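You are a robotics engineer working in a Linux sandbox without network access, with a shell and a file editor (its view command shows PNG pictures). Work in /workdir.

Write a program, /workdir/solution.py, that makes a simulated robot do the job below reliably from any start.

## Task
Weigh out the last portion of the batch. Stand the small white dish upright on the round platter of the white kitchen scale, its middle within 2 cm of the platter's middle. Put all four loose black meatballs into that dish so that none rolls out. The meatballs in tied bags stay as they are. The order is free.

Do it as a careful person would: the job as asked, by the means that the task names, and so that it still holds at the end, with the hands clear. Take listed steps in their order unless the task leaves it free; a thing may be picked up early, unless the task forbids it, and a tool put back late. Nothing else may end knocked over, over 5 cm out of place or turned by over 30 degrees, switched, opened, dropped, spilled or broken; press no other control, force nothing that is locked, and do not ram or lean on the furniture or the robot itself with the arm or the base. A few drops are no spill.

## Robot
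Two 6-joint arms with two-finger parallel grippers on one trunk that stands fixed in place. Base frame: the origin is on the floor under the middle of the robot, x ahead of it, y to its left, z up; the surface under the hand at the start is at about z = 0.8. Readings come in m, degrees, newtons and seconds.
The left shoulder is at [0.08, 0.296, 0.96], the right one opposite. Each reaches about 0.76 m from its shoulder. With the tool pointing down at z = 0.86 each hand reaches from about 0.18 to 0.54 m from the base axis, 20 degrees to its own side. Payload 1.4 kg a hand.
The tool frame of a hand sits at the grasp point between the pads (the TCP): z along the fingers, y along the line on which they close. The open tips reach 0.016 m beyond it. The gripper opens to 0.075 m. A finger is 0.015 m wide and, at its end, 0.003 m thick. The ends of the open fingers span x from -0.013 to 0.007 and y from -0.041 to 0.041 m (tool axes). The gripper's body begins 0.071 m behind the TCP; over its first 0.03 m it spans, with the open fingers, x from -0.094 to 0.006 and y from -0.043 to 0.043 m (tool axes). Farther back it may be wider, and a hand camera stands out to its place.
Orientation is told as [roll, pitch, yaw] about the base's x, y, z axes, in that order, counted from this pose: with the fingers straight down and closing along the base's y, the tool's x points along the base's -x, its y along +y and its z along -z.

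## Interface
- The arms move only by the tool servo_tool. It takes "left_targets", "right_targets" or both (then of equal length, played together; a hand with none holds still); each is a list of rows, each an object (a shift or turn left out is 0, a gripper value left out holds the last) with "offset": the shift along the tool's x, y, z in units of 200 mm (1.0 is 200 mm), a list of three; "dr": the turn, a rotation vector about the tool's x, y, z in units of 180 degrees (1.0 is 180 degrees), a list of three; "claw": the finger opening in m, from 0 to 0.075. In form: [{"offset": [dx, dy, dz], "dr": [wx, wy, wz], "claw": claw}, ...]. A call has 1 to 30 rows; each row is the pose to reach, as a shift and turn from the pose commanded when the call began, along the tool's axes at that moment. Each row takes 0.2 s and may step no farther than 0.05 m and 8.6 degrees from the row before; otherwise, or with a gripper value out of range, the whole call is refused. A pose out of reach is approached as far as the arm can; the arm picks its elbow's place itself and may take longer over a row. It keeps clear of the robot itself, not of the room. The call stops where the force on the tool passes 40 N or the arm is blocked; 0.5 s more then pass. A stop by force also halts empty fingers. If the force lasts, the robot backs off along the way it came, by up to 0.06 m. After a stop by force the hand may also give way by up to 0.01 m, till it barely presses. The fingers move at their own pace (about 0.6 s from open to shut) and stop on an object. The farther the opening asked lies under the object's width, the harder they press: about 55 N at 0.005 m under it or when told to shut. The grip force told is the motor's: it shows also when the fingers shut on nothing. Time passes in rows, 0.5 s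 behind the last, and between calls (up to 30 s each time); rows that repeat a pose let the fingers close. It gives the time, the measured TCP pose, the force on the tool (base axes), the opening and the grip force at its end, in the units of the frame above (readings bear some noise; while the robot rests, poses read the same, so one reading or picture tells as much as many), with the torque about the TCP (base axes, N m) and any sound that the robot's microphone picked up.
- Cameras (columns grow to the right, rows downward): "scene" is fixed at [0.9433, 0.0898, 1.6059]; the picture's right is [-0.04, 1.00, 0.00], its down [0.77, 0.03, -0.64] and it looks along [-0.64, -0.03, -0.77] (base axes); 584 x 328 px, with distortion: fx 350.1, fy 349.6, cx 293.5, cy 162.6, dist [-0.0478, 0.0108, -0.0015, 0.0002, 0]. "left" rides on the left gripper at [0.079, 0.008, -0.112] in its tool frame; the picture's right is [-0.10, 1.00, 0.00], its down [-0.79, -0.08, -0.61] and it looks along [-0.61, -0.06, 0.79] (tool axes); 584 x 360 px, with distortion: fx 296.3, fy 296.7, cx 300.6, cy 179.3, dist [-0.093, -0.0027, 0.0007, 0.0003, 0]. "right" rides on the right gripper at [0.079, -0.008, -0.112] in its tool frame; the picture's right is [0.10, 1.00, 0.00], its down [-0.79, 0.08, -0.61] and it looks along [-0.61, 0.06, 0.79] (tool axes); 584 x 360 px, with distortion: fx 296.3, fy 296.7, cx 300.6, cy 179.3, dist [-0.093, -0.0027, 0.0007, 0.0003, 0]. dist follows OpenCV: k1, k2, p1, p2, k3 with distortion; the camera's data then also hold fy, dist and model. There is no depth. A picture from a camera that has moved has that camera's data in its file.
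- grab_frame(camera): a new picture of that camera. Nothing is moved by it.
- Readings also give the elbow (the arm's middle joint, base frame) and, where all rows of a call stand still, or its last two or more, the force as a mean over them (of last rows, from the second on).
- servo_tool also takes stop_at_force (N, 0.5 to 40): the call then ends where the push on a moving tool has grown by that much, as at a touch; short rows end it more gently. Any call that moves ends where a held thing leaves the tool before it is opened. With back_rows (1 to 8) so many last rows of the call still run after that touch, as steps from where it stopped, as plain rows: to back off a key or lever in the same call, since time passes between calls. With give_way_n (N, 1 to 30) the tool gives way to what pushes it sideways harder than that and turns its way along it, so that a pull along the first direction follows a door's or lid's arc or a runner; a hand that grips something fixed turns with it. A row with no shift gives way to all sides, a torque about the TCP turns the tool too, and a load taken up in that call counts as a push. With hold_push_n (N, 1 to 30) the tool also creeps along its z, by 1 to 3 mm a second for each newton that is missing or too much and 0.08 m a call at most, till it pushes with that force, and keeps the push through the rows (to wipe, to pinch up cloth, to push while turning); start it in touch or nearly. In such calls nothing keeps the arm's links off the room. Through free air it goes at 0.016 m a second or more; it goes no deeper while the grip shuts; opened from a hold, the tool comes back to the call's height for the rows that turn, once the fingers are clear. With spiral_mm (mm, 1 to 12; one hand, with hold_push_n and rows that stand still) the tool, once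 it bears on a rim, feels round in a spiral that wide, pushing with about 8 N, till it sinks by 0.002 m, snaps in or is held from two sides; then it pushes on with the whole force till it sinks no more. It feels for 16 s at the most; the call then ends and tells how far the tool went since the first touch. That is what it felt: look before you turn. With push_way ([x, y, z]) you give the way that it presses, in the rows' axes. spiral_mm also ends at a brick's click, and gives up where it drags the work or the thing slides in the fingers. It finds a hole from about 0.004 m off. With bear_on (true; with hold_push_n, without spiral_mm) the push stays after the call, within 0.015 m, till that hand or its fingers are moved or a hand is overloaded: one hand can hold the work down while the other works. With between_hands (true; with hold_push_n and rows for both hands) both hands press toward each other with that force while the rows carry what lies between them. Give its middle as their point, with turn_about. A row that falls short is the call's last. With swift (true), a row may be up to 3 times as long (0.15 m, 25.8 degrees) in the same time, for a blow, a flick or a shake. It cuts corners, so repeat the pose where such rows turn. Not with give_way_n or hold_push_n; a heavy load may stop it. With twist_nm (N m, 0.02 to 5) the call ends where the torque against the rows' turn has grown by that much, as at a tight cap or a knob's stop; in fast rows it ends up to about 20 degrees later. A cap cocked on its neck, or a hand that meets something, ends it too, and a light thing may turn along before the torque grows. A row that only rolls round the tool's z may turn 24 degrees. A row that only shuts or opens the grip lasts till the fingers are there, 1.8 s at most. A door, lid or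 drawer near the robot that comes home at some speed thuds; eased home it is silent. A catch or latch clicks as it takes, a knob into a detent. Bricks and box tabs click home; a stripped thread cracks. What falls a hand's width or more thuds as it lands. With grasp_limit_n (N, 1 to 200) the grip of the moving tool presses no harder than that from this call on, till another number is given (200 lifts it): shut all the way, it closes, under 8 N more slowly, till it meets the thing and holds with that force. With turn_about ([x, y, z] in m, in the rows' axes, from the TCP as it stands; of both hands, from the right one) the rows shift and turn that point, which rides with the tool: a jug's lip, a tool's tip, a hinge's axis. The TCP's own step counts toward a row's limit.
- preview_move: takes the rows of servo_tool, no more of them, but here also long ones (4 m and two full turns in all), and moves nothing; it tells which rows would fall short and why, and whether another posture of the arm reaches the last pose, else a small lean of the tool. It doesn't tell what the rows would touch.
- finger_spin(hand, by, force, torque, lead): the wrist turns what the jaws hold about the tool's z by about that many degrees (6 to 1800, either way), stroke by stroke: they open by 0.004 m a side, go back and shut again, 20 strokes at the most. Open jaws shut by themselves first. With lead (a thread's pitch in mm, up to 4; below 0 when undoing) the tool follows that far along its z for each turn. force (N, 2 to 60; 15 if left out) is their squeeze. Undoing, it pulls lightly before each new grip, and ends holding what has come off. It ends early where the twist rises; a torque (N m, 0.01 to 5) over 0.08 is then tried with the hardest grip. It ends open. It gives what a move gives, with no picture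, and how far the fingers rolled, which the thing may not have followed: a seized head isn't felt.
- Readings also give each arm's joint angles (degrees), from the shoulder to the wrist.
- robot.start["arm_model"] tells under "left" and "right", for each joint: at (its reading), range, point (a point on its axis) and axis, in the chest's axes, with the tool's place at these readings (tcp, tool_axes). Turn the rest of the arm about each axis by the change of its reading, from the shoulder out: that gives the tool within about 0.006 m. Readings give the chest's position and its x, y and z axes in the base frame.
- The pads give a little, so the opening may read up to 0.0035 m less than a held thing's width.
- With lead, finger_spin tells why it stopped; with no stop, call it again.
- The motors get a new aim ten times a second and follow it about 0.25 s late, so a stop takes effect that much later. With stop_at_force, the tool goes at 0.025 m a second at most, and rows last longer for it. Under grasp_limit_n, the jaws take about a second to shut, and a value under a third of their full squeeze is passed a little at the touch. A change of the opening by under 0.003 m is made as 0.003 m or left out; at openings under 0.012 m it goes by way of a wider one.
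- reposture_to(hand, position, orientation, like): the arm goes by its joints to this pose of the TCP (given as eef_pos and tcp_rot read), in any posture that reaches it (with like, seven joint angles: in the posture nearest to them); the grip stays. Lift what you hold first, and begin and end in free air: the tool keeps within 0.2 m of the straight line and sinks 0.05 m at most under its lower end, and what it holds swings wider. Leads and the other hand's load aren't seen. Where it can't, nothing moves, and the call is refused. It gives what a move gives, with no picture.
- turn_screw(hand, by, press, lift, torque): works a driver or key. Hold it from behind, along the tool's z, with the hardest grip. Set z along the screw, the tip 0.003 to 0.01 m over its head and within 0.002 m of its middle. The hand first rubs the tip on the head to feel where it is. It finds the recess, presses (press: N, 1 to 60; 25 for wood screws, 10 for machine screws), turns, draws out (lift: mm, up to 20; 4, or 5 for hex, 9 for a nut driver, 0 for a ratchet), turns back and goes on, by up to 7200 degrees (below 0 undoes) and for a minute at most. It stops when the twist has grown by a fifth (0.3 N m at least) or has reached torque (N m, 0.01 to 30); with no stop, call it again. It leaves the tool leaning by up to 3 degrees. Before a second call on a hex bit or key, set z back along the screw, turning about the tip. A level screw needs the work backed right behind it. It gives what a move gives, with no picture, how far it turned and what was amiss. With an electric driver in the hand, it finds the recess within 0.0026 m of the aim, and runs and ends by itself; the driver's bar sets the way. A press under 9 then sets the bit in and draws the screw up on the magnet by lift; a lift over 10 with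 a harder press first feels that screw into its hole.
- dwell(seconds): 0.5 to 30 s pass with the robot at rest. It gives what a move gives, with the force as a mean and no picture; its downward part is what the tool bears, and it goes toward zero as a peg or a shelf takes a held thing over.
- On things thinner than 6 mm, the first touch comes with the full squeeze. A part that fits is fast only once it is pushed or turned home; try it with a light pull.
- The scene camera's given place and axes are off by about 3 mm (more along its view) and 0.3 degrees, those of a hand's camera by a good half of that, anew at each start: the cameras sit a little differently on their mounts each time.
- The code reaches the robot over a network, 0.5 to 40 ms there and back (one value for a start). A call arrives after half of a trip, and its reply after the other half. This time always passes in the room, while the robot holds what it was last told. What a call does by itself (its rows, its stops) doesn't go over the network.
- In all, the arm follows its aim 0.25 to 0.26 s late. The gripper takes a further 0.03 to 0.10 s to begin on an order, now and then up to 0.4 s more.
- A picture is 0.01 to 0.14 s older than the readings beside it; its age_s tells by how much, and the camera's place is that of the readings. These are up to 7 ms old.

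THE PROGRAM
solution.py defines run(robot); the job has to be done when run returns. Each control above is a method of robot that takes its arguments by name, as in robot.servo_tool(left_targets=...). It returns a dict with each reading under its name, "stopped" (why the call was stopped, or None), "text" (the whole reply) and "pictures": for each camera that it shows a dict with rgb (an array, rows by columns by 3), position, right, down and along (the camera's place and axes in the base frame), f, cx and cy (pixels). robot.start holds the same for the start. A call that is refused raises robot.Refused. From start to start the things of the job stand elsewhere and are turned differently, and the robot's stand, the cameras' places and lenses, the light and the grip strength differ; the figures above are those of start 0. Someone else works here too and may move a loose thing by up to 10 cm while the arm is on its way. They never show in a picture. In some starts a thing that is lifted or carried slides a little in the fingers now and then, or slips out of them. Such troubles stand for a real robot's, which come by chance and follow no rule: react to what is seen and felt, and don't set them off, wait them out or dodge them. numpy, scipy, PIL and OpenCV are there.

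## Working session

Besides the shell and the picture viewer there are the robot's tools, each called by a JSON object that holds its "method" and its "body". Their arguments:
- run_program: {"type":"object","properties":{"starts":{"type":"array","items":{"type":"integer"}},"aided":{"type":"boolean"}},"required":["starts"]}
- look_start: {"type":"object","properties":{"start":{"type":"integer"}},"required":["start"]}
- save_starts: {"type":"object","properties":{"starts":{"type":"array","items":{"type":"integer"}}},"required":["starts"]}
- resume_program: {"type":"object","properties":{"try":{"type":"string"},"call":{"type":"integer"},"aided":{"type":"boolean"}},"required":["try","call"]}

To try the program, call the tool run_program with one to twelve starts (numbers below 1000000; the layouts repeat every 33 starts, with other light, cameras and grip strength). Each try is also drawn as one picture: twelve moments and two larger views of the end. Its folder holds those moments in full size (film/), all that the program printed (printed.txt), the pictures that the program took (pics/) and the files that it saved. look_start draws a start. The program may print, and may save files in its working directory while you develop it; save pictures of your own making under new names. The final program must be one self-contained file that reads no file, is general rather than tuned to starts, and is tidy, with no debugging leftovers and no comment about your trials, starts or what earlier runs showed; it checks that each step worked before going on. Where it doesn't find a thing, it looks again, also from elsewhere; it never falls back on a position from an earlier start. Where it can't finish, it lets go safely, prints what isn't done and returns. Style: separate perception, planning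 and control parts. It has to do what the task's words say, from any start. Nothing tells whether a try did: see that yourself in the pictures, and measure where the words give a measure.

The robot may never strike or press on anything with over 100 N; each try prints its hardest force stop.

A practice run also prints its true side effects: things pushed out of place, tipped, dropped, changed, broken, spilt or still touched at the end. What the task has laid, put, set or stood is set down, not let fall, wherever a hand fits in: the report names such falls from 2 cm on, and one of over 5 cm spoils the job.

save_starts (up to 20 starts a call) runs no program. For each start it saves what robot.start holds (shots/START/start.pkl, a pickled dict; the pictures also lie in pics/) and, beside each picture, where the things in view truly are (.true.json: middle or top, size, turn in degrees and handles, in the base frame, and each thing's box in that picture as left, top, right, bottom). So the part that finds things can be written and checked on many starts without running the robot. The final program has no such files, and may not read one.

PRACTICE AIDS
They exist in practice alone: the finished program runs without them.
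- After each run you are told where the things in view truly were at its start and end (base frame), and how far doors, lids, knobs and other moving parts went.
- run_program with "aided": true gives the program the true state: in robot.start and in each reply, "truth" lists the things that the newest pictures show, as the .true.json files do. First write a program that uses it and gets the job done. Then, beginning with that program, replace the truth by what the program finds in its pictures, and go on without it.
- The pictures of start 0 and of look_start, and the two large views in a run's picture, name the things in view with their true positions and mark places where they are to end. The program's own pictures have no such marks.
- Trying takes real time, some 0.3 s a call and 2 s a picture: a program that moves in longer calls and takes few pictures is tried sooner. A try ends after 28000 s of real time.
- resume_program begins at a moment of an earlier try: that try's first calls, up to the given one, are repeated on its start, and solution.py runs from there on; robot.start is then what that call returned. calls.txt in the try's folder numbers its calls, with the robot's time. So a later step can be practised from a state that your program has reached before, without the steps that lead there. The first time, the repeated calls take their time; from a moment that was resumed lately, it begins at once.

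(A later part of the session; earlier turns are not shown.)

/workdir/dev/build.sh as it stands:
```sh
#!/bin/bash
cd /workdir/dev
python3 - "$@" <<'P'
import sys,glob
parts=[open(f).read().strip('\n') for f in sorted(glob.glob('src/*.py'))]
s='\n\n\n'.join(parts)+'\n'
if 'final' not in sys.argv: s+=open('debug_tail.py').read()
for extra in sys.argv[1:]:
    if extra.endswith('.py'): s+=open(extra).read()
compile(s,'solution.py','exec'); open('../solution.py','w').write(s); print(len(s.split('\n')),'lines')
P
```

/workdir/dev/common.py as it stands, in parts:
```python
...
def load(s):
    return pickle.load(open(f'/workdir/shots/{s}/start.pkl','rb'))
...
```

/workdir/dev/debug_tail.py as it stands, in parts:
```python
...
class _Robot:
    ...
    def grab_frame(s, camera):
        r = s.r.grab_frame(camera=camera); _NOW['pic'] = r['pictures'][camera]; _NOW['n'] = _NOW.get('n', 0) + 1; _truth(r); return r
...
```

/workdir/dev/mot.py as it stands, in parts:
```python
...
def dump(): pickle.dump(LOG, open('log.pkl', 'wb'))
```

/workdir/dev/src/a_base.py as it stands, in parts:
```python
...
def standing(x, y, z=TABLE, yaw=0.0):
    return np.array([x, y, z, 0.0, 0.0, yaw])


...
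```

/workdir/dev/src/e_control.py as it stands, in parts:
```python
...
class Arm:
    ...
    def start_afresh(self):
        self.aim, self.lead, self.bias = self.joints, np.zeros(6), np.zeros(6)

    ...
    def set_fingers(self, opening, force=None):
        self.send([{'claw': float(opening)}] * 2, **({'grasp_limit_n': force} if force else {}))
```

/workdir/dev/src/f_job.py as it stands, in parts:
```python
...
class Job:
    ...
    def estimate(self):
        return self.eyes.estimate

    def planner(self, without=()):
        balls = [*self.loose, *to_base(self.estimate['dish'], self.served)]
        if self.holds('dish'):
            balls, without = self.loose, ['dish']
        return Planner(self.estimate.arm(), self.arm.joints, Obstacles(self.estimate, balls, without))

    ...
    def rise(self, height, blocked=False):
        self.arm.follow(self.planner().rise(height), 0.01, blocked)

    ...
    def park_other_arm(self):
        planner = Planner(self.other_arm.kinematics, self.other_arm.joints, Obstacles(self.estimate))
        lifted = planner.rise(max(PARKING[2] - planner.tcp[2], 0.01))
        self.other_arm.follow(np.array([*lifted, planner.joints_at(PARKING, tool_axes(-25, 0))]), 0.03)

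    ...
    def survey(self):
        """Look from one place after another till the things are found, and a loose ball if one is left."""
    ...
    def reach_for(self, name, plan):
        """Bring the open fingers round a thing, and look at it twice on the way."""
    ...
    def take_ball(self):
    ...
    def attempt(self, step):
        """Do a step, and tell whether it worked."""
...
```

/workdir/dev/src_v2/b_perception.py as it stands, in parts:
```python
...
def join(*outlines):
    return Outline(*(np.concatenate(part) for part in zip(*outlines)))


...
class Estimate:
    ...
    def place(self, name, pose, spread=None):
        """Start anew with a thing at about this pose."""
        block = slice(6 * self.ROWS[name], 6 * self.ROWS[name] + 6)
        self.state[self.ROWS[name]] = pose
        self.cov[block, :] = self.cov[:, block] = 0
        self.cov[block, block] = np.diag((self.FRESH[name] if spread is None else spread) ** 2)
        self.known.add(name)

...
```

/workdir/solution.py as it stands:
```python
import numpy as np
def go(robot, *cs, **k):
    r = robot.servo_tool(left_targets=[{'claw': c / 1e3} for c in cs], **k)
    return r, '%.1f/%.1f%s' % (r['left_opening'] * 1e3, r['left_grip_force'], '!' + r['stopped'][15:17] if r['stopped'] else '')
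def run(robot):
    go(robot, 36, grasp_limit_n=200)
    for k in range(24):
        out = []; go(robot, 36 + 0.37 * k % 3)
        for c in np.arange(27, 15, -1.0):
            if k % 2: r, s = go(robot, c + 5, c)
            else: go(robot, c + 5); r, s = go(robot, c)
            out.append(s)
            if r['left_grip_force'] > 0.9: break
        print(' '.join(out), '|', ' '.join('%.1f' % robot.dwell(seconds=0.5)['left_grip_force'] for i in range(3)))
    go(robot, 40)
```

```bash
cd /workdir && cat > dev/g1.py <<'E'
import numpy as np, sys
LOG = []
def go(robot, *cs, **k):
    t = go.t
    r = robot.servo_tool(left_targets=[{'claw': c / 1e3} for c in cs], **k); go.t = r['time']
    return r, '%.1fs %.1f/%.1f%s' % (r['time'] - t, r['left_opening'] * 1e3, r['left_grip_force'], '!' + r['stopped'][15:17] if r['stopped'] else '')
go.t = 0
def rest(robot):
    r = robot.dwell(seconds=1.0); go.t = r['time']; return ' (%.1f/%.1f)' % (r['left_opening'] * 1e3, r['left_grip_force'])
def run(robot):
    go(robot, 50, grasp_limit_n=2); LOG.append('free ' + go(robot, 30)[1] + ' ' + go(robot, 50)[1] + ' ' + go(robot, 30, grasp_limit_n=200)[1])
    for k in range(12):
        for mode in 'AB':
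            go(robot, 33 + 0.37 * k % 3)
            if mode == 'A':
                out = []
                for c in (27, 24, 21, 18, 15):
                    r, s = go(robot, c + 0.25 * k % 3 - 1, grasp_limit_n=2); out.append(s)
                    if r['left_grip_force'] > 0.9: break
                LOG.append('staged2 ' + ' '.join(out) + rest(robot))
            else:
                LOG.append('shut1   ' + go(robot, 0, grasp_limit_n=1)[1] + rest(robot))
    go(robot, 40)
    open('log.txt', 'w').write('\n'.join(LOG) + '\n')
E
cp dev/g1.py solution.py
```

```text
(no output)
```

{"method": "resume_program", "body": {"try": "033_start5", "call": 59}}

```text
start 5: the program ran to its end; ended at 228 s after 114 calls; force stops 0; side effects: meatball broken; picture: runs/039_start5/film.png
truly, at the start (base frame, m): dip dish middle [0.467, 0.264, 0.815], turned -18.0 degrees; scale platter middle [0.515, -0.03, 0.834], turned -90.0 degrees; black meatball middle [0.596, 0.22, 0.814], turned -14.0 degrees; black meatball middle [0.625, 0.165, 0.814], turned -173.0 degrees; black meatball middle [0.589, 0.279, 0.814], turned 145.0 degrees; black meatball middle [0.638, 0.276, 0.815], turned -56.0 degrees; light key middle [0.399, -0.086, 0.828], slid to -0.0 (shut 0.0, open 0.001); tare key middle [0.399, -0.064, 0.828], slid to -0.0 (shut 0.0, open 0.001); power key middle [0.399, -0.042, 0.828], slid to -0.0 (shut 0.0, open 0.001); zip bag of flour middle [0.593, -0.48, 0.828], turned -76.0 degrees; zip bag of flour middle [0.601, -0.486, 0.82], turned -83.0 degrees; zip bag of flour middle [0.609, -0.492, 0.812], turned -93.0 degrees; kitchen scale middle [0.48, -0.03, 0.816], turned -90.0 degrees; zip bag of flour middle [0.617, -0.496,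 0.804], turned -86.0 degrees; tied meatball bag middle [0.712, -0.217, 0.839], turned -90.0 degrees; pack of plastic bags middle [0.719, -0.363, 0.811], turned -92.0 degrees
truly, at the end (base frame, m): dip dish middle [0.515, -0.034, 0.853], turned -127.0 degrees; scale platter middle [0.515, -0.03, 0.834], turned -90.0 degrees; black meatball middle [0.598, 0.22, 0.814], turned -10.0 degrees; black meatball middle [0.529, -0.045, 0.86], turned -138.0 degrees; black meatball middle [0.588, 0.279, 0.814], turned 145.0 degrees; black meatball middle [0.637, 0.276, 0.814], turned -56.0 degrees; steel tray middle [0.709, 0.23, 0.824], turned -93.0 degrees; kitchen scale middle [0.48, -0.03, 0.816], turned -90.0 degrees; power key middle [0.399, -0.042, 0.828], slid to -0.0 (shut 0.0, open 0.001); tare key middle [0.399, -0.064, 0.828], slid to -0.0 (shut 0.0, open 0.001); open plastic bag middle [0.753, -0.08, 0.833]; vermicelli pack middle [0.944, 0.248, 0.828], turned -87.0 degrees; soy sauce bottle middle [0.924, 0.108, 0.881], turned -65.0 degrees; light key middle [0.399, -0.086, 0.828], slid to -0.0 (shut 0.0, open 0.001); vermicelli pack middle [0.94, 0.345, 0.83], turned -91.0 degrees; zip bag of flour middle [0.593, -0.48, 0.828], turned -76.0 degrees
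truly, parts that move: light key slides from 0 (shut) to 1 (open) mm: -0 at the start, -0 to -0 on the way, -0 at the end; tare key slides from 0 (shut) to 1 (open) mm: -0 at the start, -0 to -0 on the way, -0 at the end; power key slides from 0 (shut) to 1 (open) mm: -0 at the start, -0 to -0 on the way, -0 at the end
```

```bash
cd /workdir && cat runs/039*/log.txt
```

```text
free 1.7s 30.5/0.1 1.0s 49.4/0.1 0.9s 29.5/0.0
staged2 0.9s 25.6/0.2 0.8s 22.3/3.5!1  (22.3/3.0)
shut1   1.3s 24.5/0.9 (24.5/0.7)
staged2 1.0s 26.5/0.0 0.8s 23.0/2.8!1  (23.0/2.4)
shut1   1.3s 23.4/2.0 (23.4/2.2)
staged2 1.0s 26.4/0.1 1.2s 21.8/4.2 (21.8/4.7)
shut1   1.8s 20.8/6.0 (20.6/4.6)
staged2 0.9s 25.0/0.0 1.4s 23.6/0.6 1.1s 20.8/0.2!1  1.2s 18.0/1.0 (18.0/1.0)
shut1   2.0s 16.6/2.6 (16.6/2.8)
staged2 0.9s 27.6/0.1 1.2s 24.6/0.1 0.8s 21.6/0.1 0.7s 16.6/3.3 (16.4/2.3)
shut1   1.8s 16.9/2.0 (16.9/2.4)
staged2 0.9s 27.8/0.1 1.3s 23.9/0.1 0.7s 19.9/0.0 1.2s 18.1/0.1 1.2s 14.6/2.7 (14.6/2.7)
shut1   1.9s 15.8/0.3 (15.8/1.2)
staged2 0.9s 25.8/0.1 1.2s 24.8/0.0 1.2s 20.8/0.0 0.8s 16.8/0.1 1.2s 15.1/6.9 (14.3/3.4)
shut1   2.0s 13.8/7.2 (13.2/5.5)
staged2 0.9s 26.4/0.1 0.8s 22.4/0.1 0.7s 22.4/0.1 0.7s 19.4/0.1 1.2s 15.6/1.0 (15.6/1.0)
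shut1   2.1s 14.2/2.5 (14.2/3.0)
staged2 1.2s 26.2/0.1 1.2s 25.2/0.1 0.7s 21.2/0.1 1.3s 18.2/0.0 1.2s 14.6/2.4 (14.6/2.5)
shut1   2.1s 14.2/2.8 (14.2/3.4)
staged2 0.7s 26.2/0.0 1.2s 25.2/0.1 0.8s 22.2/0.0 0.7s 18.2/0.1 1.2s 14.6/2.5 (14.6/2.1)
shut1   2.1s 14.9/2.0 (14.9/1.6)
staged2 1.0s 26.9/0.1 1.2s 25.9/0.1 0.7s 21.8/0.0 1.3s 17.9/0.0 1.2s 15.0/3.1 (14.8/1.5)
shut1   1.9s 15.1/1.1 (15.1/1.6)
staged2 0.7s 27.1/0.0 1.2s 26.2/0.1 1.3s 23.2/0.1 1.2s 20.2/0.1 1.2s 16.1/0.1 (16.1/0.0)
shut1   1.9s 15.4/0.8 (15.4/1.1)
```

```bash
cd /workdir && cat > dev/g1.py <<'E'
import numpy as np, sys, time
LOG = []
def poll(robot, n, pause=0.02):
    out = []
    for i in range(n):
        r = robot.grab_frame(camera='right'); out.append('%.2f:%.1f/%.1f' % (r['time'], r['left_opening'] * 1e3, r['left_grip_force'])); time.sleep(pause)
    LOG.append(' '.join(out))
def run(robot):
    r = robot.preview_move(left_targets=[{'claw': 0.05}]); LOG.append(str(list(r)) + r['text'][:300])
    for limit, start in ((1, 0.05), (2, 0.046), (5, 0.048)):
        robot.servo_tool(left_targets=[{'claw': start}] * 2, grasp_limit_n=200)
        r = robot.servo_tool(left_targets=[{'claw': 0.0, 'offset': [0, 0, -0.0005]}], grasp_limit_n=limit)
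        LOG.append('limit %g: %.2f %.1f' % (limit, r['time'], r['left_opening'] * 1e3))
        poll(robot, 40)
    robot.servo_tool(left_targets=[{'claw': 0.04}] * 2)
    open('log.txt', 'w').write('\n'.join(LOG) + '\n')
E
cp dev/g1.py solution.py
```

```text
(no output)
```

{"method": "resume_program", "body": {"try": "033_start5", "call": 59}}

```text
start 5: the program crashed; ended at 96 s after 4 calls; force stops 0; side effects: meatball is still touched; picture: runs/040_start5/film.png
truly, at the start (base frame, m): dip dish middle [0.467, 0.264, 0.815], turned -18.0 degrees; scale platter middle [0.515, -0.03, 0.834], turned -90.0 degrees; black meatball middle [0.596, 0.22, 0.814], turned -14.0 degrees; black meatball middle [0.625, 0.165, 0.814], turned -173.0 degrees; black meatball middle [0.589, 0.279, 0.814], turned 145.0 degrees; black meatball middle [0.638, 0.276, 0.815], turned -56.0 degrees; light key middle [0.399, -0.086, 0.828], slid to -0.0 (shut 0.0, open 0.001); tare key middle [0.399, -0.064, 0.828], slid to -0.0 (shut 0.0, open 0.001); power key middle [0.399, -0.042, 0.828], slid to -0.0 (shut 0.0, open 0.001); zip bag of flour middle [0.593, -0.48, 0.828], turned -76.0 degrees; zip bag of flour middle [0.601, -0.486, 0.82], turned -83.0 degrees; zip bag of flour middle [0.609, -0.492, 0.812], turned -93.0 degrees; kitchen scale middle [0.48, -0.03, 0.816], turned -90.0 degrees; zip bag of flour middle [0.617, -0.496, 0.804], turned -86.0 degrees; tied meatball bag middle [0.712, -0.217, 0.839], turned -90.0 degrees; pack of plastic bags middle [0.719, -0.363, 0.811], turned -92.0 degrees
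truly, at the end (base frame, m): dip dish middle [0.515, -0.034, 0.853], turned -127.0 degrees; scale platter middle [0.515, -0.03, 0.834], turned -90.0 degrees; black meatball middle [0.596, 0.22, 0.814], turned -14.0 degrees; black meatball middle [0.529, -0.045, 0.86], turned -138.0 degrees; black meatball middle [0.589, 0.279, 0.814], turned 145.0 degrees; black meatball middle [0.638, 0.276, 0.815], turned -56.0 degrees; steel tray middle [0.709, 0.23, 0.825], turned -93.0 degrees; kitchen scale middle [0.48, -0.03, 0.816], turned -90.0 degrees; power key middle [0.399, -0.042, 0.828], slid to -0.0 (shut 0.0, open 0.001); tare key middle [0.399, -0.064, 0.828], slid to -0.0 (shut 0.0, open 0.001); open plastic bag middle [0.753, -0.08, 0.833]; vermicelli pack middle [0.944, 0.248, 0.828], turned -87.0 degrees; soy sauce bottle middle [0.924, 0.108, 0.881], turned -65.0 degrees; light key middle [0.399, -0.086, 0.828], slid to -0.0 (shut 0.0, open 0.001); vermicelli pack middle [0.939, 0.345, 0.83], turned -91.0 degrees; zip bag of flour middle [0.593, -0.48, 0.828], turned -76.0 degrees
truly, parts that move: light key slides from 0 (shut) to 1 (open) mm: -0 at the start, -0 to -0 on the way, -0 at the end; tare key slides from 0 (shut) to 1 (open) mm: -0 at the start, -0 to -0 on the way, -0 at the end; power key slides from 0 (shut) to 1 (open) mm: -0 at the start, -0 to -0 on the way, -0 at the end
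Traceback (most recent call last):
  File "solution.py", line 14, in run
    poll(robot, 40)
    ~~~~^^^^^^^^^^^
  File "solution.py", line 6, in poll
    r = robot.grab_frame(camera='right'); out.append('%.2f:%.1f/%.1f' % (r['time'], r['left_opening'] * 1e3, r['left_grip_force'])); time.sleep(pause)
                                                                         ~^^^^^^^^
KeyError: 'time'
```

```bash
cd /workdir && cat runs/040*/log.txt
```

```text
cat: 'runs/040*/log.txt': No such file or directory
```

```bash
cd /workdir && cat > dev/g1.py <<'E'
import numpy as np, sys, time, pickle
LOG = []
def poll(robot, n, pause=0.02):
    out = []
    for i in range(n):
        r = robot.grab_frame(camera='left'); p = r['pictures']['left']
        out.append((p['rgb'][170:250].mean(2).astype(np.uint8), p.get('age_s'), r['text'], [k for k in r], [k for k in p])); time.sleep(pause)
    return out
def run(robot):
    D = []
    for limit, claw in ((1, 0.0), (5, 0.0), (2, 0.04)):
        robot.servo_tool(left_targets=[{'claw': 0.075}] * 2, grasp_limit_n=200)
        r = robot.servo_tool(left_targets=[{'claw': claw, 'offset': [0, 0, -0.0005]}], grasp_limit_n=limit)
        pics = poll(robot, 30)
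        r2 = robot.dwell(seconds=0.5)
        D.append((limit, r['time'], r['left_opening'], pics, r2['time'], r2['left_opening']))
    pickle.dump(D, open('d.pkl', 'wb'))
E
cp dev/g1.py solution.py
```

```text
(no output)
```

{"method": "run_program", "body": {"starts": [0], "aided": true}}

```text
start 0: the program ran to its end; ended at 26 s after 99 calls; force stops 0; side effects: none; picture: runs/041_start0/film.png
truly, at the start (base frame, m): dip dish middle [0.359, 0.149, 0.815], turned -91.0 degrees; scale platter middle [0.515, -0.08, 0.834], turned -90.0 degrees; black meatball middle [0.596, 0.17, 0.814], turned -14.0 degrees; black meatball middle [0.625, 0.115, 0.814], turned -173.0 degrees; black meatball middle [0.589, 0.229, 0.814], turned 145.0 degrees; black meatball middle [0.638, 0.226, 0.815], turned -56.0 degrees; light key middle [0.399, -0.136, 0.828], slid to -0.0 (shut 0.0, open 0.001); tare key middle [0.399, -0.114, 0.828], slid to -0.0 (shut 0.0, open 0.001); power key middle [0.399, -0.092, 0.828], slid to -0.0 (shut 0.0, open 0.001); kitchen scale middle [0.48, -0.08, 0.816], turned -90.0 degrees; zip bag of flour middle [0.593, -0.53, 0.828], turned -76.0 degrees; zip bag of flour middle [0.601, -0.536, 0.82], turned -83.0 degrees; tied meatball bag middle [0.712, -0.267, 0.839], turned -90.0 degrees; zip bag of flour middle [0.609, -0.542, 0.812], turned -93.0 degrees; zip bag of flour middle [0.617, -0.546, 0.804], turned -86.0 degrees; pack of plastic bags middle [0.719, -0.413, 0.811], turned -92.0 degrees
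truly, at the end (base frame, m): dip dish middle [0.359, 0.149, 0.815], turned -91.0 degrees; scale platter middle [0.515, -0.08, 0.834], turned -90.0 degrees; black meatball middle [0.596, 0.17, 0.814], turned -14.0 degrees; black meatball middle [0.625, 0.115, 0.814], turned -173.0 degrees; black meatball middle [0.589, 0.229, 0.814], turned 145.0 degrees; black meatball middle [0.638, 0.226, 0.815], turned -56.0 degrees; light key middle [0.399, -0.136, 0.828], slid to -0.0 (shut 0.0, open 0.001); tare key middle [0.399, -0.114, 0.828], slid to -0.0 (shut 0.0, open 0.001); power key middle [0.399, -0.092, 0.828], slid to -0.0 (shut 0.0, open 0.001); kitchen scale middle [0.48, -0.08, 0.816], turned -90.0 degrees; zip bag of flour middle [0.593, -0.53, 0.828], turned -76.0 degrees; zip bag of flour middle [0.601, -0.536, 0.82], turned -83.0 degrees; tied meatball bag middle [0.712, -0.267, 0.839], turned -90.0 degrees; zip bag of flour middle [0.609, -0.542, 0.812], turned -93.0 degrees; zip bag of flour middle [0.617, -0.546, 0.804], turned -86.0 degrees; pack of plastic bags middle [0.719, -0.413, 0.811], turned -92.0 degrees
truly, parts that move: light key slides from 0 (shut) to 1 (open) mm: -0 at the start, -0 to -0 on the way, -0 at the end; tare key slides from 0 (shut) to 1 (open) mm: -0 at the start, -0 to -0 on the way, -0 at the end; power key slides from 0 (shut) to 1 (open) mm: -0 at the start, -0 to -0 on the way, -0 at the end
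```

```bash
cd /workdir && python3 - <<'E'
import pickle,glob,numpy as np
D=pickle.load(open(glob.glob('runs/041*/d.pkl')[0],'rb'))
print(D[0][3][0][2][:300],D[0][3][0][3:])
for limit,t,o,pics,t2,o2 in D:
    print(limit,t,o,t2,o2)
    out=[]
    for im,age,*_ in pics:
        row=im[45:55].mean(0); thr=(row[280:320].mean()+np.percentile(row,10))/2
        l=300
        while row[l]>thr and l>1: l-=1
        r=300
        while row[r]>thr and r<580: r+=1
        g=(r-1+(row[r-1]-thr)/(row[r-1]-row[r]))-(l+1-(row[l+1]-thr)/(row[l+1]-row[l]))
        out.append('%.1f(%.2f)'%(g,age or 0))
    print(' '.join(out))
E
```

```text
taken (['stopped', 'text', 'taken', 'truth', 'pictures'], ['position', 'right', 'down', 'along', 'f', 'cx', 'cy', 'fy', 'dist', 'model', 'age_s', 'rgb'])
1 6.3 0.0 9.2 0.0
55.3(0.04) 55.1(0.04) 55.3(0.03) 55.1(0.02) 55.3(0.05) 55.4(0.02) 55.5(0.04) 55.2(0.04) 55.1(0.03) 55.0(0.02) 55.3(0.03) 55.4(0.02) 55.2(0.05) 55.2(0.04) 55.1(0.03) 55.1(0.04) 55.4(0.03) 55.3(0.02) 55.2(0.05) 55.0(0.04) 55.1(0.04) 55.2(0.03) 55.2(0.04) 54.9(0.04) 55.1(0.03) 55.3(0.03) 55.3(0.03) 55.3(0.02) 55.2(0.05) 55.2(0.04)
5 15.8 0.0 18.7 0.0
55.2(0.03) 55.3(0.02) 55.4(0.02) 55.1(0.05) 55.2(0.04) 55.4(0.04) 55.4(0.03) 55.4(0.03) 55.2(0.03) 55.3(0.02) 55.3(0.05) 55.1(0.04) 55.5(0.04) 55.2(0.03) 55.1(0.02) 55.2(0.04) 55.3(0.03) 55.2(0.03) 55.7(0.02) 55.2(0.05) 55.5(0.04) 55.4(0.04) 55.2(0.04) 55.1(0.03) 55.0(0.03) 55.2(0.02) 55.6(0.05) 55.3(0.05) 55.2(0.04) 55.4(0.04)
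2 22.8 0.0408 25.7 0.0408
138.3(0.03) 138.8(0.03) 137.9(0.02) 142.9(0.04) 138.9(0.05) 141.3(0.04) 141.8(0.03) 138.1(0.03) 137.9(0.02) 137.7(0.02) 139.3(0.05) 138.6(0.04) 138.2(0.04) 137.7(0.03) 145.7(0.03) 138.5(0.03) 138.8(0.02) 138.6(0.04) 138.5(0.03) 138.7(0.03) 138.6(0.02) 140.6(0.05) 139.5(0.04) 138.5(0.04) 141.4(0.04) 142.0(0.03) 138.0(0.03) 138.0(0.02) 139.0(0.05) 142.2(0.05)
```

```bash
cd /workdir/dev && cat > x_grip.py <<'E'

def _grips(self, mode):
    robot, out, rnd = self.arm.robot, [], np.random.default_rng(1)
    def go(*cs, **k):
        r = robot.servo_tool(left_targets=[{'claw': c / 1e3} for c in cs], **k)
        return r['left_opening'] * 1e3, r['left_grip_force'], bool(r['stopped']), r['time']
    first, widths = 29.0, []
    for k in range(25):
        t0 = go(33 + 3 * rnd.random(), grasp_limit_n=200)[3]; n = 1
        if mode[0] == 'shut': o, f, s, t = go(0, grasp_limit_n=mode[1])
        else:
            w = first + rnd.random()
            for n in range(1, 12):
                o, f, s, t = go(w, grasp_limit_n=mode[1])
                if f > 0.8: break
                w = o - mode[2]; t0 = go(o + 6)[3]
            first = o + 3.5
        r = robot.dwell(seconds=1.0); out.append((o, f, s, t - t0, n, r['left_opening'] * 1e3, r['left_grip_force']))
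        widths.append(o + 1.45 * max(f, 0.3) ** 0.65)
        if len(widths) > 2 and max(widths[-2:]) < np.median(widths[:3]) - 2.5: break
    self.arm.start_afresh(); self.arm.set_fingers(0.036)
    return out
def _test(self):
    self.park_other_arm(); self.survey(); res = []
    balls = list(self.loose); k0 = int(abs(self.estimate['dish'][1]) * 1000)
    for i, b in enumerate(balls):
        try:
            self.loose = [x for x in balls if x is not b]
            self.estimate.place('ball', standing(*b))
            self.reach_for('ball', lambda: self.planner().take_ball(self.estimate['ball'][:3]))
            mode = MODES[(i + k0) % len(MODES)]
            res.append((mode, _grips(self, mode)))
            self.rise(0.06); self.survey()
        except Setback as e: print(e); self.attempt(self.withdraw)
    _pk.dump(res, open('grips.pkl', 'wb'))
Job.run = _test
MODES = [('shut', 1), ('shut', 2), ('shut', 3), ('staged', 2, 1.0)]
E
cat > t_grip.py <<'E'
import glob,pickle,sys,numpy as np
R={}
for f in sorted(glob.glob(f'/workdir/runs/{sys.argv[1]}*/grips.pkl')):
    for mode,g in pickle.load(open(f,'rb')): R.setdefault(mode,[]).append((f.split('/')[-2],g))
for mode in sorted(R):
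    print(mode)
    for name,g in R[mode]:
        print(' ',name[4:],len(g),' '.join('%.1f/%.1f%s%s'%(x[0],(x[1]+x[6])/2,'!'*x[2],'>%.1f'%x[5] if abs(x[5]-x[0])>.25 else '') for x in g))
E
./build.sh x_grip.py
```

```text
1437 lines
```

{"method": "run_program", "body": {"starts": [1,5,6,14], "aided": true}}

```text
start 1: the program ran to its end; ended at 575 s after 478 calls; force stops 0; side effects: none; picture: runs/042_start1/film.png
truly, at the start (base frame, m): dip dish middle [0.342, 0.153, 0.815], turned 156.0 degrees; scale platter middle [0.465, -0.08, 0.834], turned -90.0 degrees; black meatball middle [0.546, 0.17, 0.814], turned -14.0 degrees; black meatball middle [0.575, 0.115, 0.814], turned -173.0 degrees; black meatball middle [0.539, 0.229, 0.814], turned 145.0 degrees; black meatball middle [0.588, 0.226, 0.815], turned -56.0 degrees; power key middle [0.349, -0.092, 0.828], slid to -0.0 (shut 0.0, open 0.001); tare key middle [0.349, -0.114, 0.828], slid to -0.0 (shut 0.0, open 0.001); light key middle [0.349, -0.136, 0.828], slid to -0.0 (shut 0.0, open 0.001); kitchen scale middle [0.43, -0.08, 0.816], turned -90.0 degrees; steel tray middle [0.659, 0.18, 0.825], turned -93.0 degrees
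truly, at the end (base frame, m): dip dish middle [0.342, 0.153, 0.815], turned 156.0 degrees; scale platter middle [0.465, -0.08, 0.834], turned -90.0 degrees; black meatball middle [0.548, 0.169, 0.814], turned -17.0 degrees; black meatball middle [0.573, 0.114, 0.814], turned -171.0 degrees; black meatball middle [0.537, 0.229, 0.814], turned 152.0 degrees; black meatball middle [0.587, 0.227, 0.814], turned -52.0 degrees; power key middle [0.349, -0.092, 0.828], slid to -0.0 (shut 0.0, open 0.001); kitchen scale middle [0.43, -0.08, 0.816], turned -90.0 degrees; light key middle [0.349, -0.136, 0.828], slid to -0.0 (shut 0.0, open 0.001); tare key middle [0.349, -0.114, 0.828], slid to -0.0 (shut 0.0, open 0.001); zip bag of flour middle [0.543, -0.53, 0.828], turned -76.0 degrees; zip bag of flour middle [0.551, -0.536, 0.82], turned -83.0 degrees; steel tray middle [0.659, 0.18, 0.824], turned -93.0 degrees; zip bag of flour middle [0.559, -0.542, 0.812], turned -93.0 degrees; zip bag of flour middle [0.567, -0.546, 0.804], turned -86.0 degrees; pack of plastic bags middle [0.669, -0.413, 0.811], turned -92.0 degrees
truly, parts that move: power key slides from 0 (shut) to 1 (open) mm: -0 at the start, -0 to -0 on the way, -0 at the end; tare key slides from 0 (shut) to 1 (open) mm: -0 at the start, -0 to -0 on the way, -0 at the end; light key slides from 0 (shut) to 1 (open) mm: -0 at the start, -0 to -0 on the way, -0 at the end

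start 5: the program ran to its end; ended at 427 s after 333 calls; force stops 0; side effects: meatball broken; meatball broken; picture: runs/042_start5/film.png
truly, at the start (base frame, m): dip dish middle [0.467, 0.264, 0.815], turned -18.0 degrees; scale platter middle [0.515, -0.03, 0.834], turned -90.0 degrees; black meatball middle [0.596, 0.22, 0.814], turned -14.0 degrees; black meatball middle [0.625, 0.165, 0.814], turned -173.0 degrees; black meatball middle [0.589, 0.279, 0.814], turned 145.0 degrees; black meatball middle [0.638, 0.276, 0.815], turned -56.0 degrees; light key middle [0.399, -0.086, 0.828], slid to -0.0 (shut 0.0, open 0.001); tare key middle [0.399, -0.064, 0.828], slid to -0.0 (shut 0.0, open 0.001); power key middle [0.399, -0.042, 0.828], slid to -0.0 (shut 0.0, open 0.001); zip bag of flour middle [0.593, -0.48, 0.828], turned -76.0 degrees; zip bag of flour middle [0.601, -0.486, 0.82], turned -83.0 degrees; zip bag of flour middle [0.609, -0.492, 0.812], turned -93.0 degrees; kitchen scale middle [0.48, -0.03, 0.816], turned -90.0 degrees; zip bag of flour middle [0.617, -0.496, 0.804], turned -86.0 degrees; tied meatball bag middle [0.712, -0.217, 0.839], turned -90.0 degrees; pack of plastic bags middle [0.719, -0.363, 0.811], turned -92.0 degrees
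truly, at the end (base frame, m): dip dish middle [0.467, 0.264, 0.815], turned -18.0 degrees; scale platter middle [0.515, -0.03, 0.834], turned -90.0 degrees; black meatball middle [0.597, 0.218, 0.814], turned -10.0 degrees; black meatball middle [0.625, 0.162, 0.814], turned -157.0 degrees; black meatball middle [0.588, 0.28, 0.814], turned 146.0 degrees; black meatball middle [0.637, 0.277, 0.814], turned -51.0 degrees; power key middle [0.399, -0.042, 0.828], slid to -0.0 (shut 0.0, open 0.001); tare key middle [0.399, -0.064, 0.828], slid to -0.0 (shut 0.0, open 0.001); kitchen scale middle [0.48, -0.03, 0.816], turned -90.0 degrees; light key middle [0.399, -0.086, 0.828], slid to -0.0 (shut 0.0, open 0.001); zip bag of flour middle [0.593, -0.48, 0.828], turned -76.0 degrees; zip bag of flour middle [0.601, -0.486, 0.82], turned -83.0 degrees; zip bag of flour middle [0.609, -0.492, 0.812], turned -93.0 degrees; zip bag of flour middle [0.617, -0.496, 0.804], turned -86.0 degrees; steel tray middle [0.708, 0.23, 0.824], turned -93.0 degrees
truly, parts that move: light key slides from 0 (shut) to 1 (open) mm: -0 at the start, -0 to -0 on the way, -0 at the end; tare key slides from 0 (shut) to 1 (open) mm: -0 at the start, -0 to -0 on the way, -0 at the end; power key slides from 0 (shut) to 1 (open) mm: -0 at the start, -0 to -0 on the way, -0 at the end

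start 6: the program ran to its end; ended at 375 s after 280 calls; force stops 0; side effects: none; picture: runs/042_start6/film.png
truly, at the start (base frame, m): dip dish middle [0.47, 0.114, 0.815], turned 171.0 degrees; scale platter middle [0.515, -0.08, 0.834], turned -90.0 degrees; black meatball middle [0.596, 0.17, 0.814], turned -14.0 degrees; black meatball middle [0.625, 0.115, 0.814], turned -173.0 degrees; black meatball middle [0.589, 0.229, 0.814], turned 145.0 degrees; black meatball middle [0.638, 0.226, 0.815], turned -56.0 degrees; power key middle [0.399, -0.092, 0.828], slid to -0.0 (shut 0.0, open 0.001); tare key middle [0.399, -0.114, 0.828], slid to -0.0 (shut 0.0, open 0.001); light key middle [0.399, -0.136, 0.828], slid to -0.0 (shut 0.0, open 0.001); kitchen scale middle [0.48, -0.08, 0.816], turned -90.0 degrees; steel tray middle [0.709, 0.18, 0.825], turned -93.0 degrees
truly, at the end (base frame, m): dip dish middle [0.47, 0.114, 0.815], turned 171.0 degrees; scale platter middle [0.515, -0.08, 0.834], turned -90.0 degrees; black meatball middle [0.6, 0.17, 0.814], turned -15.0 degrees; black meatball middle [0.624, 0.113, 0.814], turned -170.0 degrees; black meatball middle [0.588, 0.229, 0.814], turned 145.0 degrees; black meatball middle [0.631, 0.227, 0.814], turned -53.0 degrees; steel tray middle [0.709, 0.18, 0.824], turned -93.0 degrees; kitchen scale middle [0.48, -0.08, 0.816], turned -90.0 degrees; light key middle [0.399, -0.136, 0.828], slid to -0.0 (shut 0.0, open 0.001); tare key middle [0.399, -0.114, 0.828], slid to -0.0 (shut 0.0, open 0.001); vermicelli pack middle [0.944, 0.198, 0.828], turned -87.0 degrees; power key middle [0.399, -0.092, 0.828], slid to -0.0 (shut 0.0, open 0.001); vermicelli pack middle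 [0.94, 0.295, 0.83], turned -91.0 degrees; soy sauce bottle middle [0.924, 0.058, 0.881], turned -65.0 degrees; zip bag of flour middle [0.593, -0.53, 0.828], turned -76.0 degrees; soy sauce cap middle [0.924, 0.058, 0.96], turned -65.0 degrees
truly, parts that move: power key slides from 0 (shut) to 1 (open) mm: -0 at the start, -0 to -0 on the way, -0 at the end; tare key slides from 0 (shut) to 1 (open) mm: -0 at the start, -0 to -0 on the way, -0 at the end; light key slides from 0 (shut) to 1 (open) mm: -0 at the start, -0 to -0 on the way, -0 at the end
something is in the way of the fingers at the ball

start 14: the program ran to its end; ended at 354 s after 269 calls; force stops 0; side effects: meatball broken; meatball broken; meatball broken; meatball broken; picture: runs/042_start14/film.png
truly, at the start (base frame, m): dip dish middle [0.383, 0.105, 0.815], turned 90.0 degrees; scale platter middle [0.465, -0.03, 0.834], turned -90.0 degrees; black meatball middle [0.546, 0.22, 0.814], turned -14.0 degrees; black meatball middle [0.575, 0.165, 0.814], turned -173.0 degrees; black meatball middle [0.539, 0.279, 0.814], turned 145.0 degrees; black meatball middle [0.588, 0.276, 0.815], turned -56.0 degrees; light key middle [0.349, -0.086, 0.828], slid to -0.0 (shut 0.0, open 0.001); zip bag of flour middle [0.543, -0.48, 0.828], turned -76.0 degrees; tare key middle [0.349, -0.064, 0.828], slid to -0.0 (shut 0.0, open 0.001); zip bag of flour middle [0.551, -0.486, 0.82], turned -83.0 degrees; zip bag of flour middle [0.559, -0.492, 0.812], turned -93.0 degrees; power key middle [0.349, -0.042, 0.828], slid to -0.0 (shut 0.0, open 0.001); zip bag of flour middle [0.567, -0.496, 0.804], turned -86.0 degrees; kitchen scale middle [0.43, -0.03, 0.816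], turned -90.0 degrees; tied meatball bag middle [0.662, -0.217, 0.839], turned -90.0 degrees; pack of plastic bags middle [0.669, -0.363, 0.811], turned -92.0 degrees
truly, at the end (base frame, m): dip dish middle [0.383, 0.105, 0.815], turned 90.0 degrees; scale platter middle [0.465, -0.03, 0.834], turned -90.0 degrees; black meatball middle [0.546, 0.218, 0.814], turned -19.0 degrees; black meatball middle [0.576, 0.164, 0.814], turned -169.0 degrees; black meatball middle [0.538, 0.277, 0.814], turned 146.0 degrees; black meatball middle [0.588, 0.275, 0.814], turned -59.0 degrees; power key middle [0.349, -0.042, 0.828], slid to -0.0 (shut 0.0, open 0.001); kitchen scale middle [0.43, -0.03, 0.816], turned -90.0 degrees; tare key middle [0.349, -0.064, 0.828], slid to -0.0 (shut 0.0, open 0.001); light key middle [0.349, -0.086, 0.828], slid to -0.0 (shut 0.0, open 0.001); zip bag of flour middle [0.543, -0.48, 0.828], turned -76.0 degrees; zip bag of flour middle [0.551, -0.486, 0.82], turned -83.0 degrees; zip bag of flour middle [0.559, -0.492, 0.812], turned -93.0 degrees; steel tray middle [0.659, 0.23, 0.824], turned -93.0 degrees; pack of plastic bags middle [0.669, -0.363, 0.811], turned -92.0 degrees
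truly, parts that move: light key slides from 0 (shut) to 1 (open) mm: -0 at the start, -0 to -0 on the way, -0 at the end; tare key slides from 0 (shut) to 1 (open) mm: -0 at the start, -0 to -0 on the way, -0 at the end; power key slides from 0 (shut) to 1 (open) mm: -0 at the start, -0 to -0 on the way, -0 at the end
```

```bash
cd /workdir/dev && python3 t_grip.py 042
```

```text
('shut', 1)
  start1 25 25.6/3.2 26.5/6.7>25.2 27.4/0.7 26.6/1.6 27.9/0.7 27.2/1.3 25.4/5.4>24.8 27.2/1.3 24.8/5.1 25.4/3.6 25.7/5.7>25.0 26.5/1.4 27.5/1.1 26.8/1.8 27.2/1.6 26.3/6.9>24.8 27.2/1.2 27.2/6.7>24.8 27.2/1.6 27.4/1.1 25.7/5.3>25.0 27.4/1.0 25.4/4.2>25.0 26.5/1.8 25.4/4.5>25.0
  start14 25 23.8/5.2>21.6 22.8/2.0 24.0/1.2 23.3/1.2 24.2/0.7>23.5 20.6/5.8 22.6/1.7 22.8/1.3 21.8/3.5 23.8/1.2 22.8/1.1 23.0/1.1 24.2/2.6>20.2 23.5/1.4 22.8/1.2 22.8/1.1 23.0/1.1 24.2/2.8>20.2 22.6/1.8 23.5/0.9 22.8/0.9 24.0/3.0>20.2 24.2/2.9>19.7 24.0/7.9>15.8 17.0/2.2
  start5 25 27.4/1.5 27.6/1.4 27.8/0.8 27.2/1.6 28.4/0.6 28.6/0.4 28.7/0.6 28.8/2.2>25.4 28.6/0.6 26.2/2.7 26.0/3.2 25.4/3.3 27.8/1.1 27.0/2.0 28.2/0.6 25.6/7.7>24.0 27.2/0.9 25.0/3.2 26.2/1.6 25.7/2.2 26.2/1.4 24.8/2.7 27.4/1.5>27.1 26.4/1.4 26.6/0.8
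  start6 25 23.0/1.0 23.4/1.1 21.5/4.7>21.1 22.6/9.7>19.9 23.8/3.0>19.9 21.8/1.9 23.0/1.2 22.2/1.6 21.5/3.8>21.1 23.0/0.8 23.0/0.8 22.2/1.1 22.6/1.2 23.8/3.1>19.1 22.6/1.1>22.2 22.6/1.3 21.8/1.6 21.8/6.8>20.7 21.8/1.4 21.5/6.3>20.7 22.6/1.2 19.1/4.9>19.5 21.8/1.9 23.0/1.2 20.7/7.7>19.9
('shut', 2)
  start1 25 21.8/3.9 20.5/5.8 20.5/5.2 20.3/4.8 20.5/4.8 22.9/1.6 20.7/4.8 22.1/2.2 21.8/2.5 23.0/1.5 22.3/1.7 22.7/1.8 22.1/2.3 21.1/7.8>20.3 22.7/1.6 22.1/2.5 20.3/5.7 22.0/2.7 20.9/4.5 20.7/5.1 22.9/1.8 21.6/2.7 22.9/1.7 20.7/7.3>20.2 21.8/2.8
  start14 10 24.7/3.1 24.7/6.6>23.5 24.2/3.2 24.0/3.3 23.8/4.0>23.5 25.9/1.4 23.8/3.6 21.6/12.1>14.9 17.3/1.6 17.5/1.2
  start5 25 21.6/3.9 23.2/2.0 21.8/5.4>21.5 23.2/2.4 22.4/7.8>21.4 21.5/4.8 23.8/1.6 21.0/5.7 22.7/2.6 23.2/2.2 23.5/1.4 21.7/4.5 21.6/4.8 23.2/2.0 21.4/5.1 21.7/5.4>21.4 23.8/1.4 23.2/1.8 23.5/1.9 22.3/6.0>21.6 23.2/1.4 21.4/5.2 21.6/5.6 21.7/4.9 23.2/2.2
  start6 25 28.1/2.0>24.6 26.9/1.5 27.3/1.5 26.1/3.8>25.7 25.0/4.6>24.6 25.4/3.4 26.1/6.8>25.4 27.3/7.1>25.0 26.5/4.8>25.7 26.9/1.5 26.5/4.7>25.7 26.1/5.0>25.4 27.7/1.3 25.4/3.2 27.7/1.2 25.7/4.5>25.4 27.3/1.4 25.4/3.5 27.3/1.1 26.1/2.5 25.7/6.3>25.0 25.7/6.4>24.6 24.6/4.0 25.7/4.0>25.4 26.9/1.6
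('shut', 3)
  start1 25 22.5/2.8 22.9/1.9 21.2/5.7>20.9 20.9/7.5>20.3 21.4/4.9 19.6/4.5 20.5/7.6>19.8 21.4/2.9 21.8/2.2 21.4/2.8 20.5/7.3>19.8 20.2/5.3 21.1/9.8>19.4 21.4/2.5 21.8/1.9 21.4/2.4 21.2/3.0 21.8/2.1 21.4/2.8 21.2/3.1 20.2/8.0>19.6 21.2/2.8 20.9/9.6>19.6 20.2/6.5 21.6/2.3
  start14 10 19.7/8.8>18.7 19.9/5.2 21.1/2.2 20.6/5.0>20.2 18.5/7.3 20.4/6.7>19.4 21.1/1.8 18.5/6.5>15.8 17.8/2.8>17.5 18.0/1.9
  start5 13 22.6/2.5 22.9/7.6>20.8 21.5/6.0>21.0 22.0/6.1>21.2 21.4/4.2 22.8/2.0 21.6/6.5>21.0 21.4/5.6>21.1 21.8/8.8>20.5 21.0/5.3 19.3/9.9>17.6 19.1/2.2 18.8/2.5
  start6 25 20.7/7.1>19.9 20.3/5.8 21.8/2.2 20.3/6.0>19.9 19.9/7.7>19.5 18.7/6.4 20.3/2.6>20.7 20.3/7.2>19.5 20.3/6.7>19.5 18.7/6.2 20.3/5.7>19.9 19.1/5.8 17.9/7.7 20.7/1.9 18.3/8.2>17.9 19.9/2.9 20.7/2.2 19.1/6.2>18.7 17.5/7.7>17.9 17.9/6.5 19.9/2.5 17.9/6.5 18.7/6.7>18.3 19.1/10.4>17.9 17.9/6.2
('staged', 2, 1.0)
  start1 25 24.5/2.0>24.1 25.4/0.7 25.6/0.7 23.0/2.4! 24.5/1.1 24.7/1.0 25.0/1.1 24.5/1.4 23.9/2.5 22.0/3.8!>22.5 24.8/0.8 24.1/1.1 25.2/0.9 26.3/0.5 24.5/1.1 23.9/1.8 23.4/2.2 23.8/2.1 24.1/1.4 23.6/2.5 23.9/1.9 24.3/1.1 23.8/2.0 24.1/1.6 25.4/0.8
  start14 8 23.8/1.4 23.0/1.1>23.3 23.5/1.4 24.7/0.7! 23.3/1.4 21.4/1.7!>23.3 18.7/1.2 19.0/1.1
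  start5 10 23.9/1.5 24.2/1.1 23.2/2.3 23.6/1.6 23.9/1.2 23.5/1.8 20.2/2.0 21.4/1.1 19.4/2.4!>20.8 21.1/1.3
```

```bash
cd /workdir/dev && python3 - <<'E'
import glob,pickle,numpy as np
for f in sorted(glob.glob('/workdir/runs/042*/grips.pkl')):
    for mode,g in pickle.load(open(f,'rb')):
        if mode!=('shut',1) or 'start1/' in f or 'start6' in f: continue
        st=33+3*np.random.default_rng(1).random(25)
        print(f)
        for s,x in sorted(zip(st,g),key=lambda p:p[1][5]): print('  from %.1f  t %.1f  %.1f/%4.1f -> %.1f/%.1f'%(s,x[3],x[0],x[1],x[5],x[6]))
E
```

```text
/workdir/runs/042_start14/grips.pkl
  from 35.9  t 1.4  24.0/ 0.9 -> 15.8/14.9
  from 35.9  t 1.9  17.0/ 2.4 -> 17.0/2.1
  from 34.5  t 1.3  24.2/ 0.6 -> 19.7/5.3
  from 34.0  t 1.4  24.2/ 0.4 -> 20.2/4.8
  from 34.2  t 1.3  24.2/ 0.6 -> 20.2/5.0
  from 33.8  t 1.3  24.0/ 0.8 -> 20.2/5.2
  from 34.3  t 1.9  20.6/ 6.0 -> 20.4/5.5
  from 34.5  t 1.6  23.8/ 8.1 -> 21.6/2.3
  from 34.6  t 1.3  21.8/ 3.7 -> 21.6/3.2
  from 35.5  t 1.7  22.6/ 1.7 -> 22.6/1.7
  from 33.6  t 1.4  22.6/ 1.8 -> 22.6/1.8
  from 35.9  t 1.5  22.8/ 2.1 -> 22.8/1.9
  from 34.2  t 1.4  22.8/ 1.0 -> 22.8/1.6
  from 35.3  t 1.6  22.8/ 1.0 -> 22.8/1.2
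  from 33.9  t 1.5  22.8/ 1.4 -> 22.8/1.1
  from 34.4  t 1.4  22.8/ 1.0 -> 22.8/1.2
  from 35.3  t 1.6  22.8/ 0.9 -> 22.8/0.8
  from 34.6  t 1.5  23.0/ 1.1 -> 23.0/1.1
  from 33.4  t 1.3  23.0/ 1.4 -> 23.0/0.8
  from 35.8  t 1.5  23.3/ 1.4 -> 23.3/1.0
  from 33.9  t 1.3  24.2/ 0.2 -> 23.5/1.1
  from 35.4  t 1.3  23.5/ 1.6 -> 23.5/1.2
  from 33.8  t 1.3  23.5/ 1.0 -> 23.5/0.8
  from 33.1  t 1.4  23.8/ 1.2 -> 23.8/1.3
  from 33.4  t 1.4  24.0/ 0.9 -> 24.0/1.5
/workdir/runs/042_start5/grips.pkl
  from 34.4  t 1.7  25.6/11.3 -> 24.0/4.1
  from 34.2  t 1.1  25.0/ 3.5 -> 24.8/2.9
  from 33.8  t 1.4  24.8/ 2.7 -> 24.8/2.7
  from 34.2  t 1.1  28.8/ 1.1 -> 25.4/3.2
  from 34.6  t 1.7  25.4/ 3.4 -> 25.4/3.3
  from 33.8  t 1.1  25.7/ 2.5 -> 25.7/1.9
  from 35.3  t 1.1  26.0/ 3.6 -> 25.8/2.7
  from 33.1  t 0.9  26.2/ 2.9 -> 26.2/2.5
  from 33.6  t 2.0  26.2/ 2.0 -> 26.2/1.3
  from 35.3  t 1.3  26.2/ 1.2 -> 26.2/1.7
  from 35.9  t 1.3  26.4/ 1.4 -> 26.4/1.3
  from 35.9  t 1.3  26.6/ 0.7 -> 26.6/0.9
  from 35.4  t 1.3  27.0/ 2.0 -> 27.0/2.0
  from 34.5  t 1.7  27.4/ 2.1 -> 27.1/0.8
  from 35.8  t 1.2  27.2/ 1.6 -> 27.2/1.5
  from 33.4  t 1.1  27.2/ 0.8 -> 27.2/1.0
  from 34.5  t 1.4  27.4/ 1.2 -> 27.4/1.8
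  from 35.9  t 1.3  27.6/ 1.3 -> 27.6/1.5
  from 33.4  t 0.9  27.8/ 0.9 -> 27.8/0.7
  from 34.0  t 1.0  27.8/ 0.8 -> 27.8/1.3
  from 33.9  t 0.9  28.2/ 0.6 -> 28.2/0.7
  from 33.9  t 1.1  28.4/ 0.7 -> 28.4/0.6
  from 34.3  t 0.9  28.6/ 0.3 -> 28.6/0.6
  from 34.6  t 1.2  28.6/ 0.6 -> 28.6/0.7
  from 35.5  t 1.1  28.7/ 0.4 -> 28.7/0.8
```

```bash
cd /workdir && cat > dev/g1.py <<'E'
import numpy as np, sys, time, pickle
def poll(robot, n):
    out = []
    for i in range(n):
        r = robot.grab_frame(camera='left'); p = r['pictures']['left']
        out.append((p['rgb'][170:250].mean(2).astype(np.uint8), p.get('age_s')))
    return out
def run(robot):
    D = []
    for k, (limit, claw) in enumerate(((1, 0.0), (7, 0.05))):
        robot.servo_tool(left_targets=[{'claw': 0.075}] * 2, grasp_limit_n=200)
        r = robot.servo_tool(left_targets=[{'claw': claw, 'offset': [0, 0, 0.02 * (-1) ** k]}], grasp_limit_n=limit)
        pics = poll(robot, 45)
        r2 = robot.dwell(seconds=0.5)
        D.append((limit, r['time'], r['left_opening'], pics, r2['time'], r2['left_opening']))
    pickle.dump(D, open('d.pkl', 'wb'))
E
cp dev/g1.py solution.py
cat > dev/t_poll.py <<'E'
import pickle,glob,sys,numpy as np
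D=pickle.load(open(glob.glob(f'/workdir/runs/{sys.argv[1]}*/d.pkl')[0],'rb'))
for limit,t,o,pics,t2,o2 in D:
    print(limit,t,o,t2,o2)
    out=[]
    for im,age,*_ in pics:
        row=im[45:55].mean(0); thr=(np.percentile(row[250:350],90)+np.percentile(row,10))/2
        l=r=250+row[250:350].argmax()
        while row[l]>thr and l>1: l-=1
        while row[r]>thr and r<580: r+=1
        g=(r-1+(row[r-1]-thr)/(row[r-1]-row[r]))-(l+1-(row[l+1]-thr)/(row[l+1]-row[l]))
        out.append('%.1f(%.2f)'%(g,age or 0))
    print(' '.join(out))
E
```

```text
(no output)
```

{"method": "run_program", "body": {"starts": [0], "aided": true}}

```text
start 0: the program ran to its end; ended at 10 s after 96 calls; force stops 0; side effects: none; picture: runs/043_start0/film.png
truly, at the start (base frame, m): dip dish middle [0.359, 0.149, 0.815], turned -91.0 degrees; scale platter middle [0.515, -0.08, 0.834], turned -90.0 degrees; black meatball middle [0.596, 0.17, 0.814], turned -14.0 degrees; black meatball middle [0.625, 0.115, 0.814], turned -173.0 degrees; black meatball middle [0.589, 0.229, 0.814], turned 145.0 degrees; black meatball middle [0.638, 0.226, 0.815], turned -56.0 degrees; light key middle [0.399, -0.136, 0.828], slid to -0.0 (shut 0.0, open 0.001); tare key middle [0.399, -0.114, 0.828], slid to -0.0 (shut 0.0, open 0.001); power key middle [0.399, -0.092, 0.828], slid to -0.0 (shut 0.0, open 0.001); kitchen scale middle [0.48, -0.08, 0.816], turned -90.0 degrees; zip bag of flour middle [0.593, -0.53, 0.828], turned -76.0 degrees; zip bag of flour middle [0.601, -0.536, 0.82], turned -83.0 degrees; tied meatball bag middle [0.712, -0.267, 0.839], turned -90.0 degrees; zip bag of flour middle [0.609, -0.542, 0.812], turned -93.0 degrees; zip bag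 of flour middle [0.617, -0.546, 0.804], turned -86.0 degrees; pack of plastic bags middle [0.719, -0.413, 0.811], turned -92.0 degrees
truly, at the end (base frame, m): dip dish middle [0.359, 0.149, 0.815], turned -91.0 degrees; scale platter middle [0.515, -0.08, 0.834], turned -90.0 degrees; black meatball middle [0.596, 0.17, 0.814], turned -14.0 degrees; black meatball middle [0.625, 0.115, 0.814], turned -173.0 degrees; black meatball middle [0.589, 0.229, 0.814], turned 145.0 degrees; black meatball middle [0.638, 0.226, 0.815], turned -56.0 degrees; light key middle [0.399, -0.136, 0.828], slid to -0.0 (shut 0.0, open 0.001); tare key middle [0.399, -0.114, 0.828], slid to -0.0 (shut 0.0, open 0.001); power key middle [0.399, -0.092, 0.828], slid to -0.0 (shut 0.0, open 0.001); kitchen scale middle [0.48, -0.08, 0.816], turned -90.0 degrees; zip bag of flour middle [0.593, -0.53, 0.828], turned -76.0 degrees; zip bag of flour middle [0.601, -0.536, 0.82], turned -83.0 degrees; tied meatball bag middle [0.712, -0.267, 0.839], turned -90.0 degrees; zip bag of flour middle [0.609, -0.542, 0.812], turned -93.0 degrees; zip bag of flour middle [0.617, -0.546, 0.804], turned -86.0 degrees; pack of plastic bags middle [0.719, -0.413, 0.811], turned -92.0 degrees
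truly, parts that move: light key slides from 0 (shut) to 1 (open) mm: -0 at the start, -0 to -0 on the way, -0 at the end; tare key slides from 0 (shut) to 1 (open) mm: -0 at the start, -0 to -0 on the way, -0 at the end; power key slides from 0 (shut) to 1 (open) mm: -0 at the start, -0 to -0 on the way, -0 at the end
```

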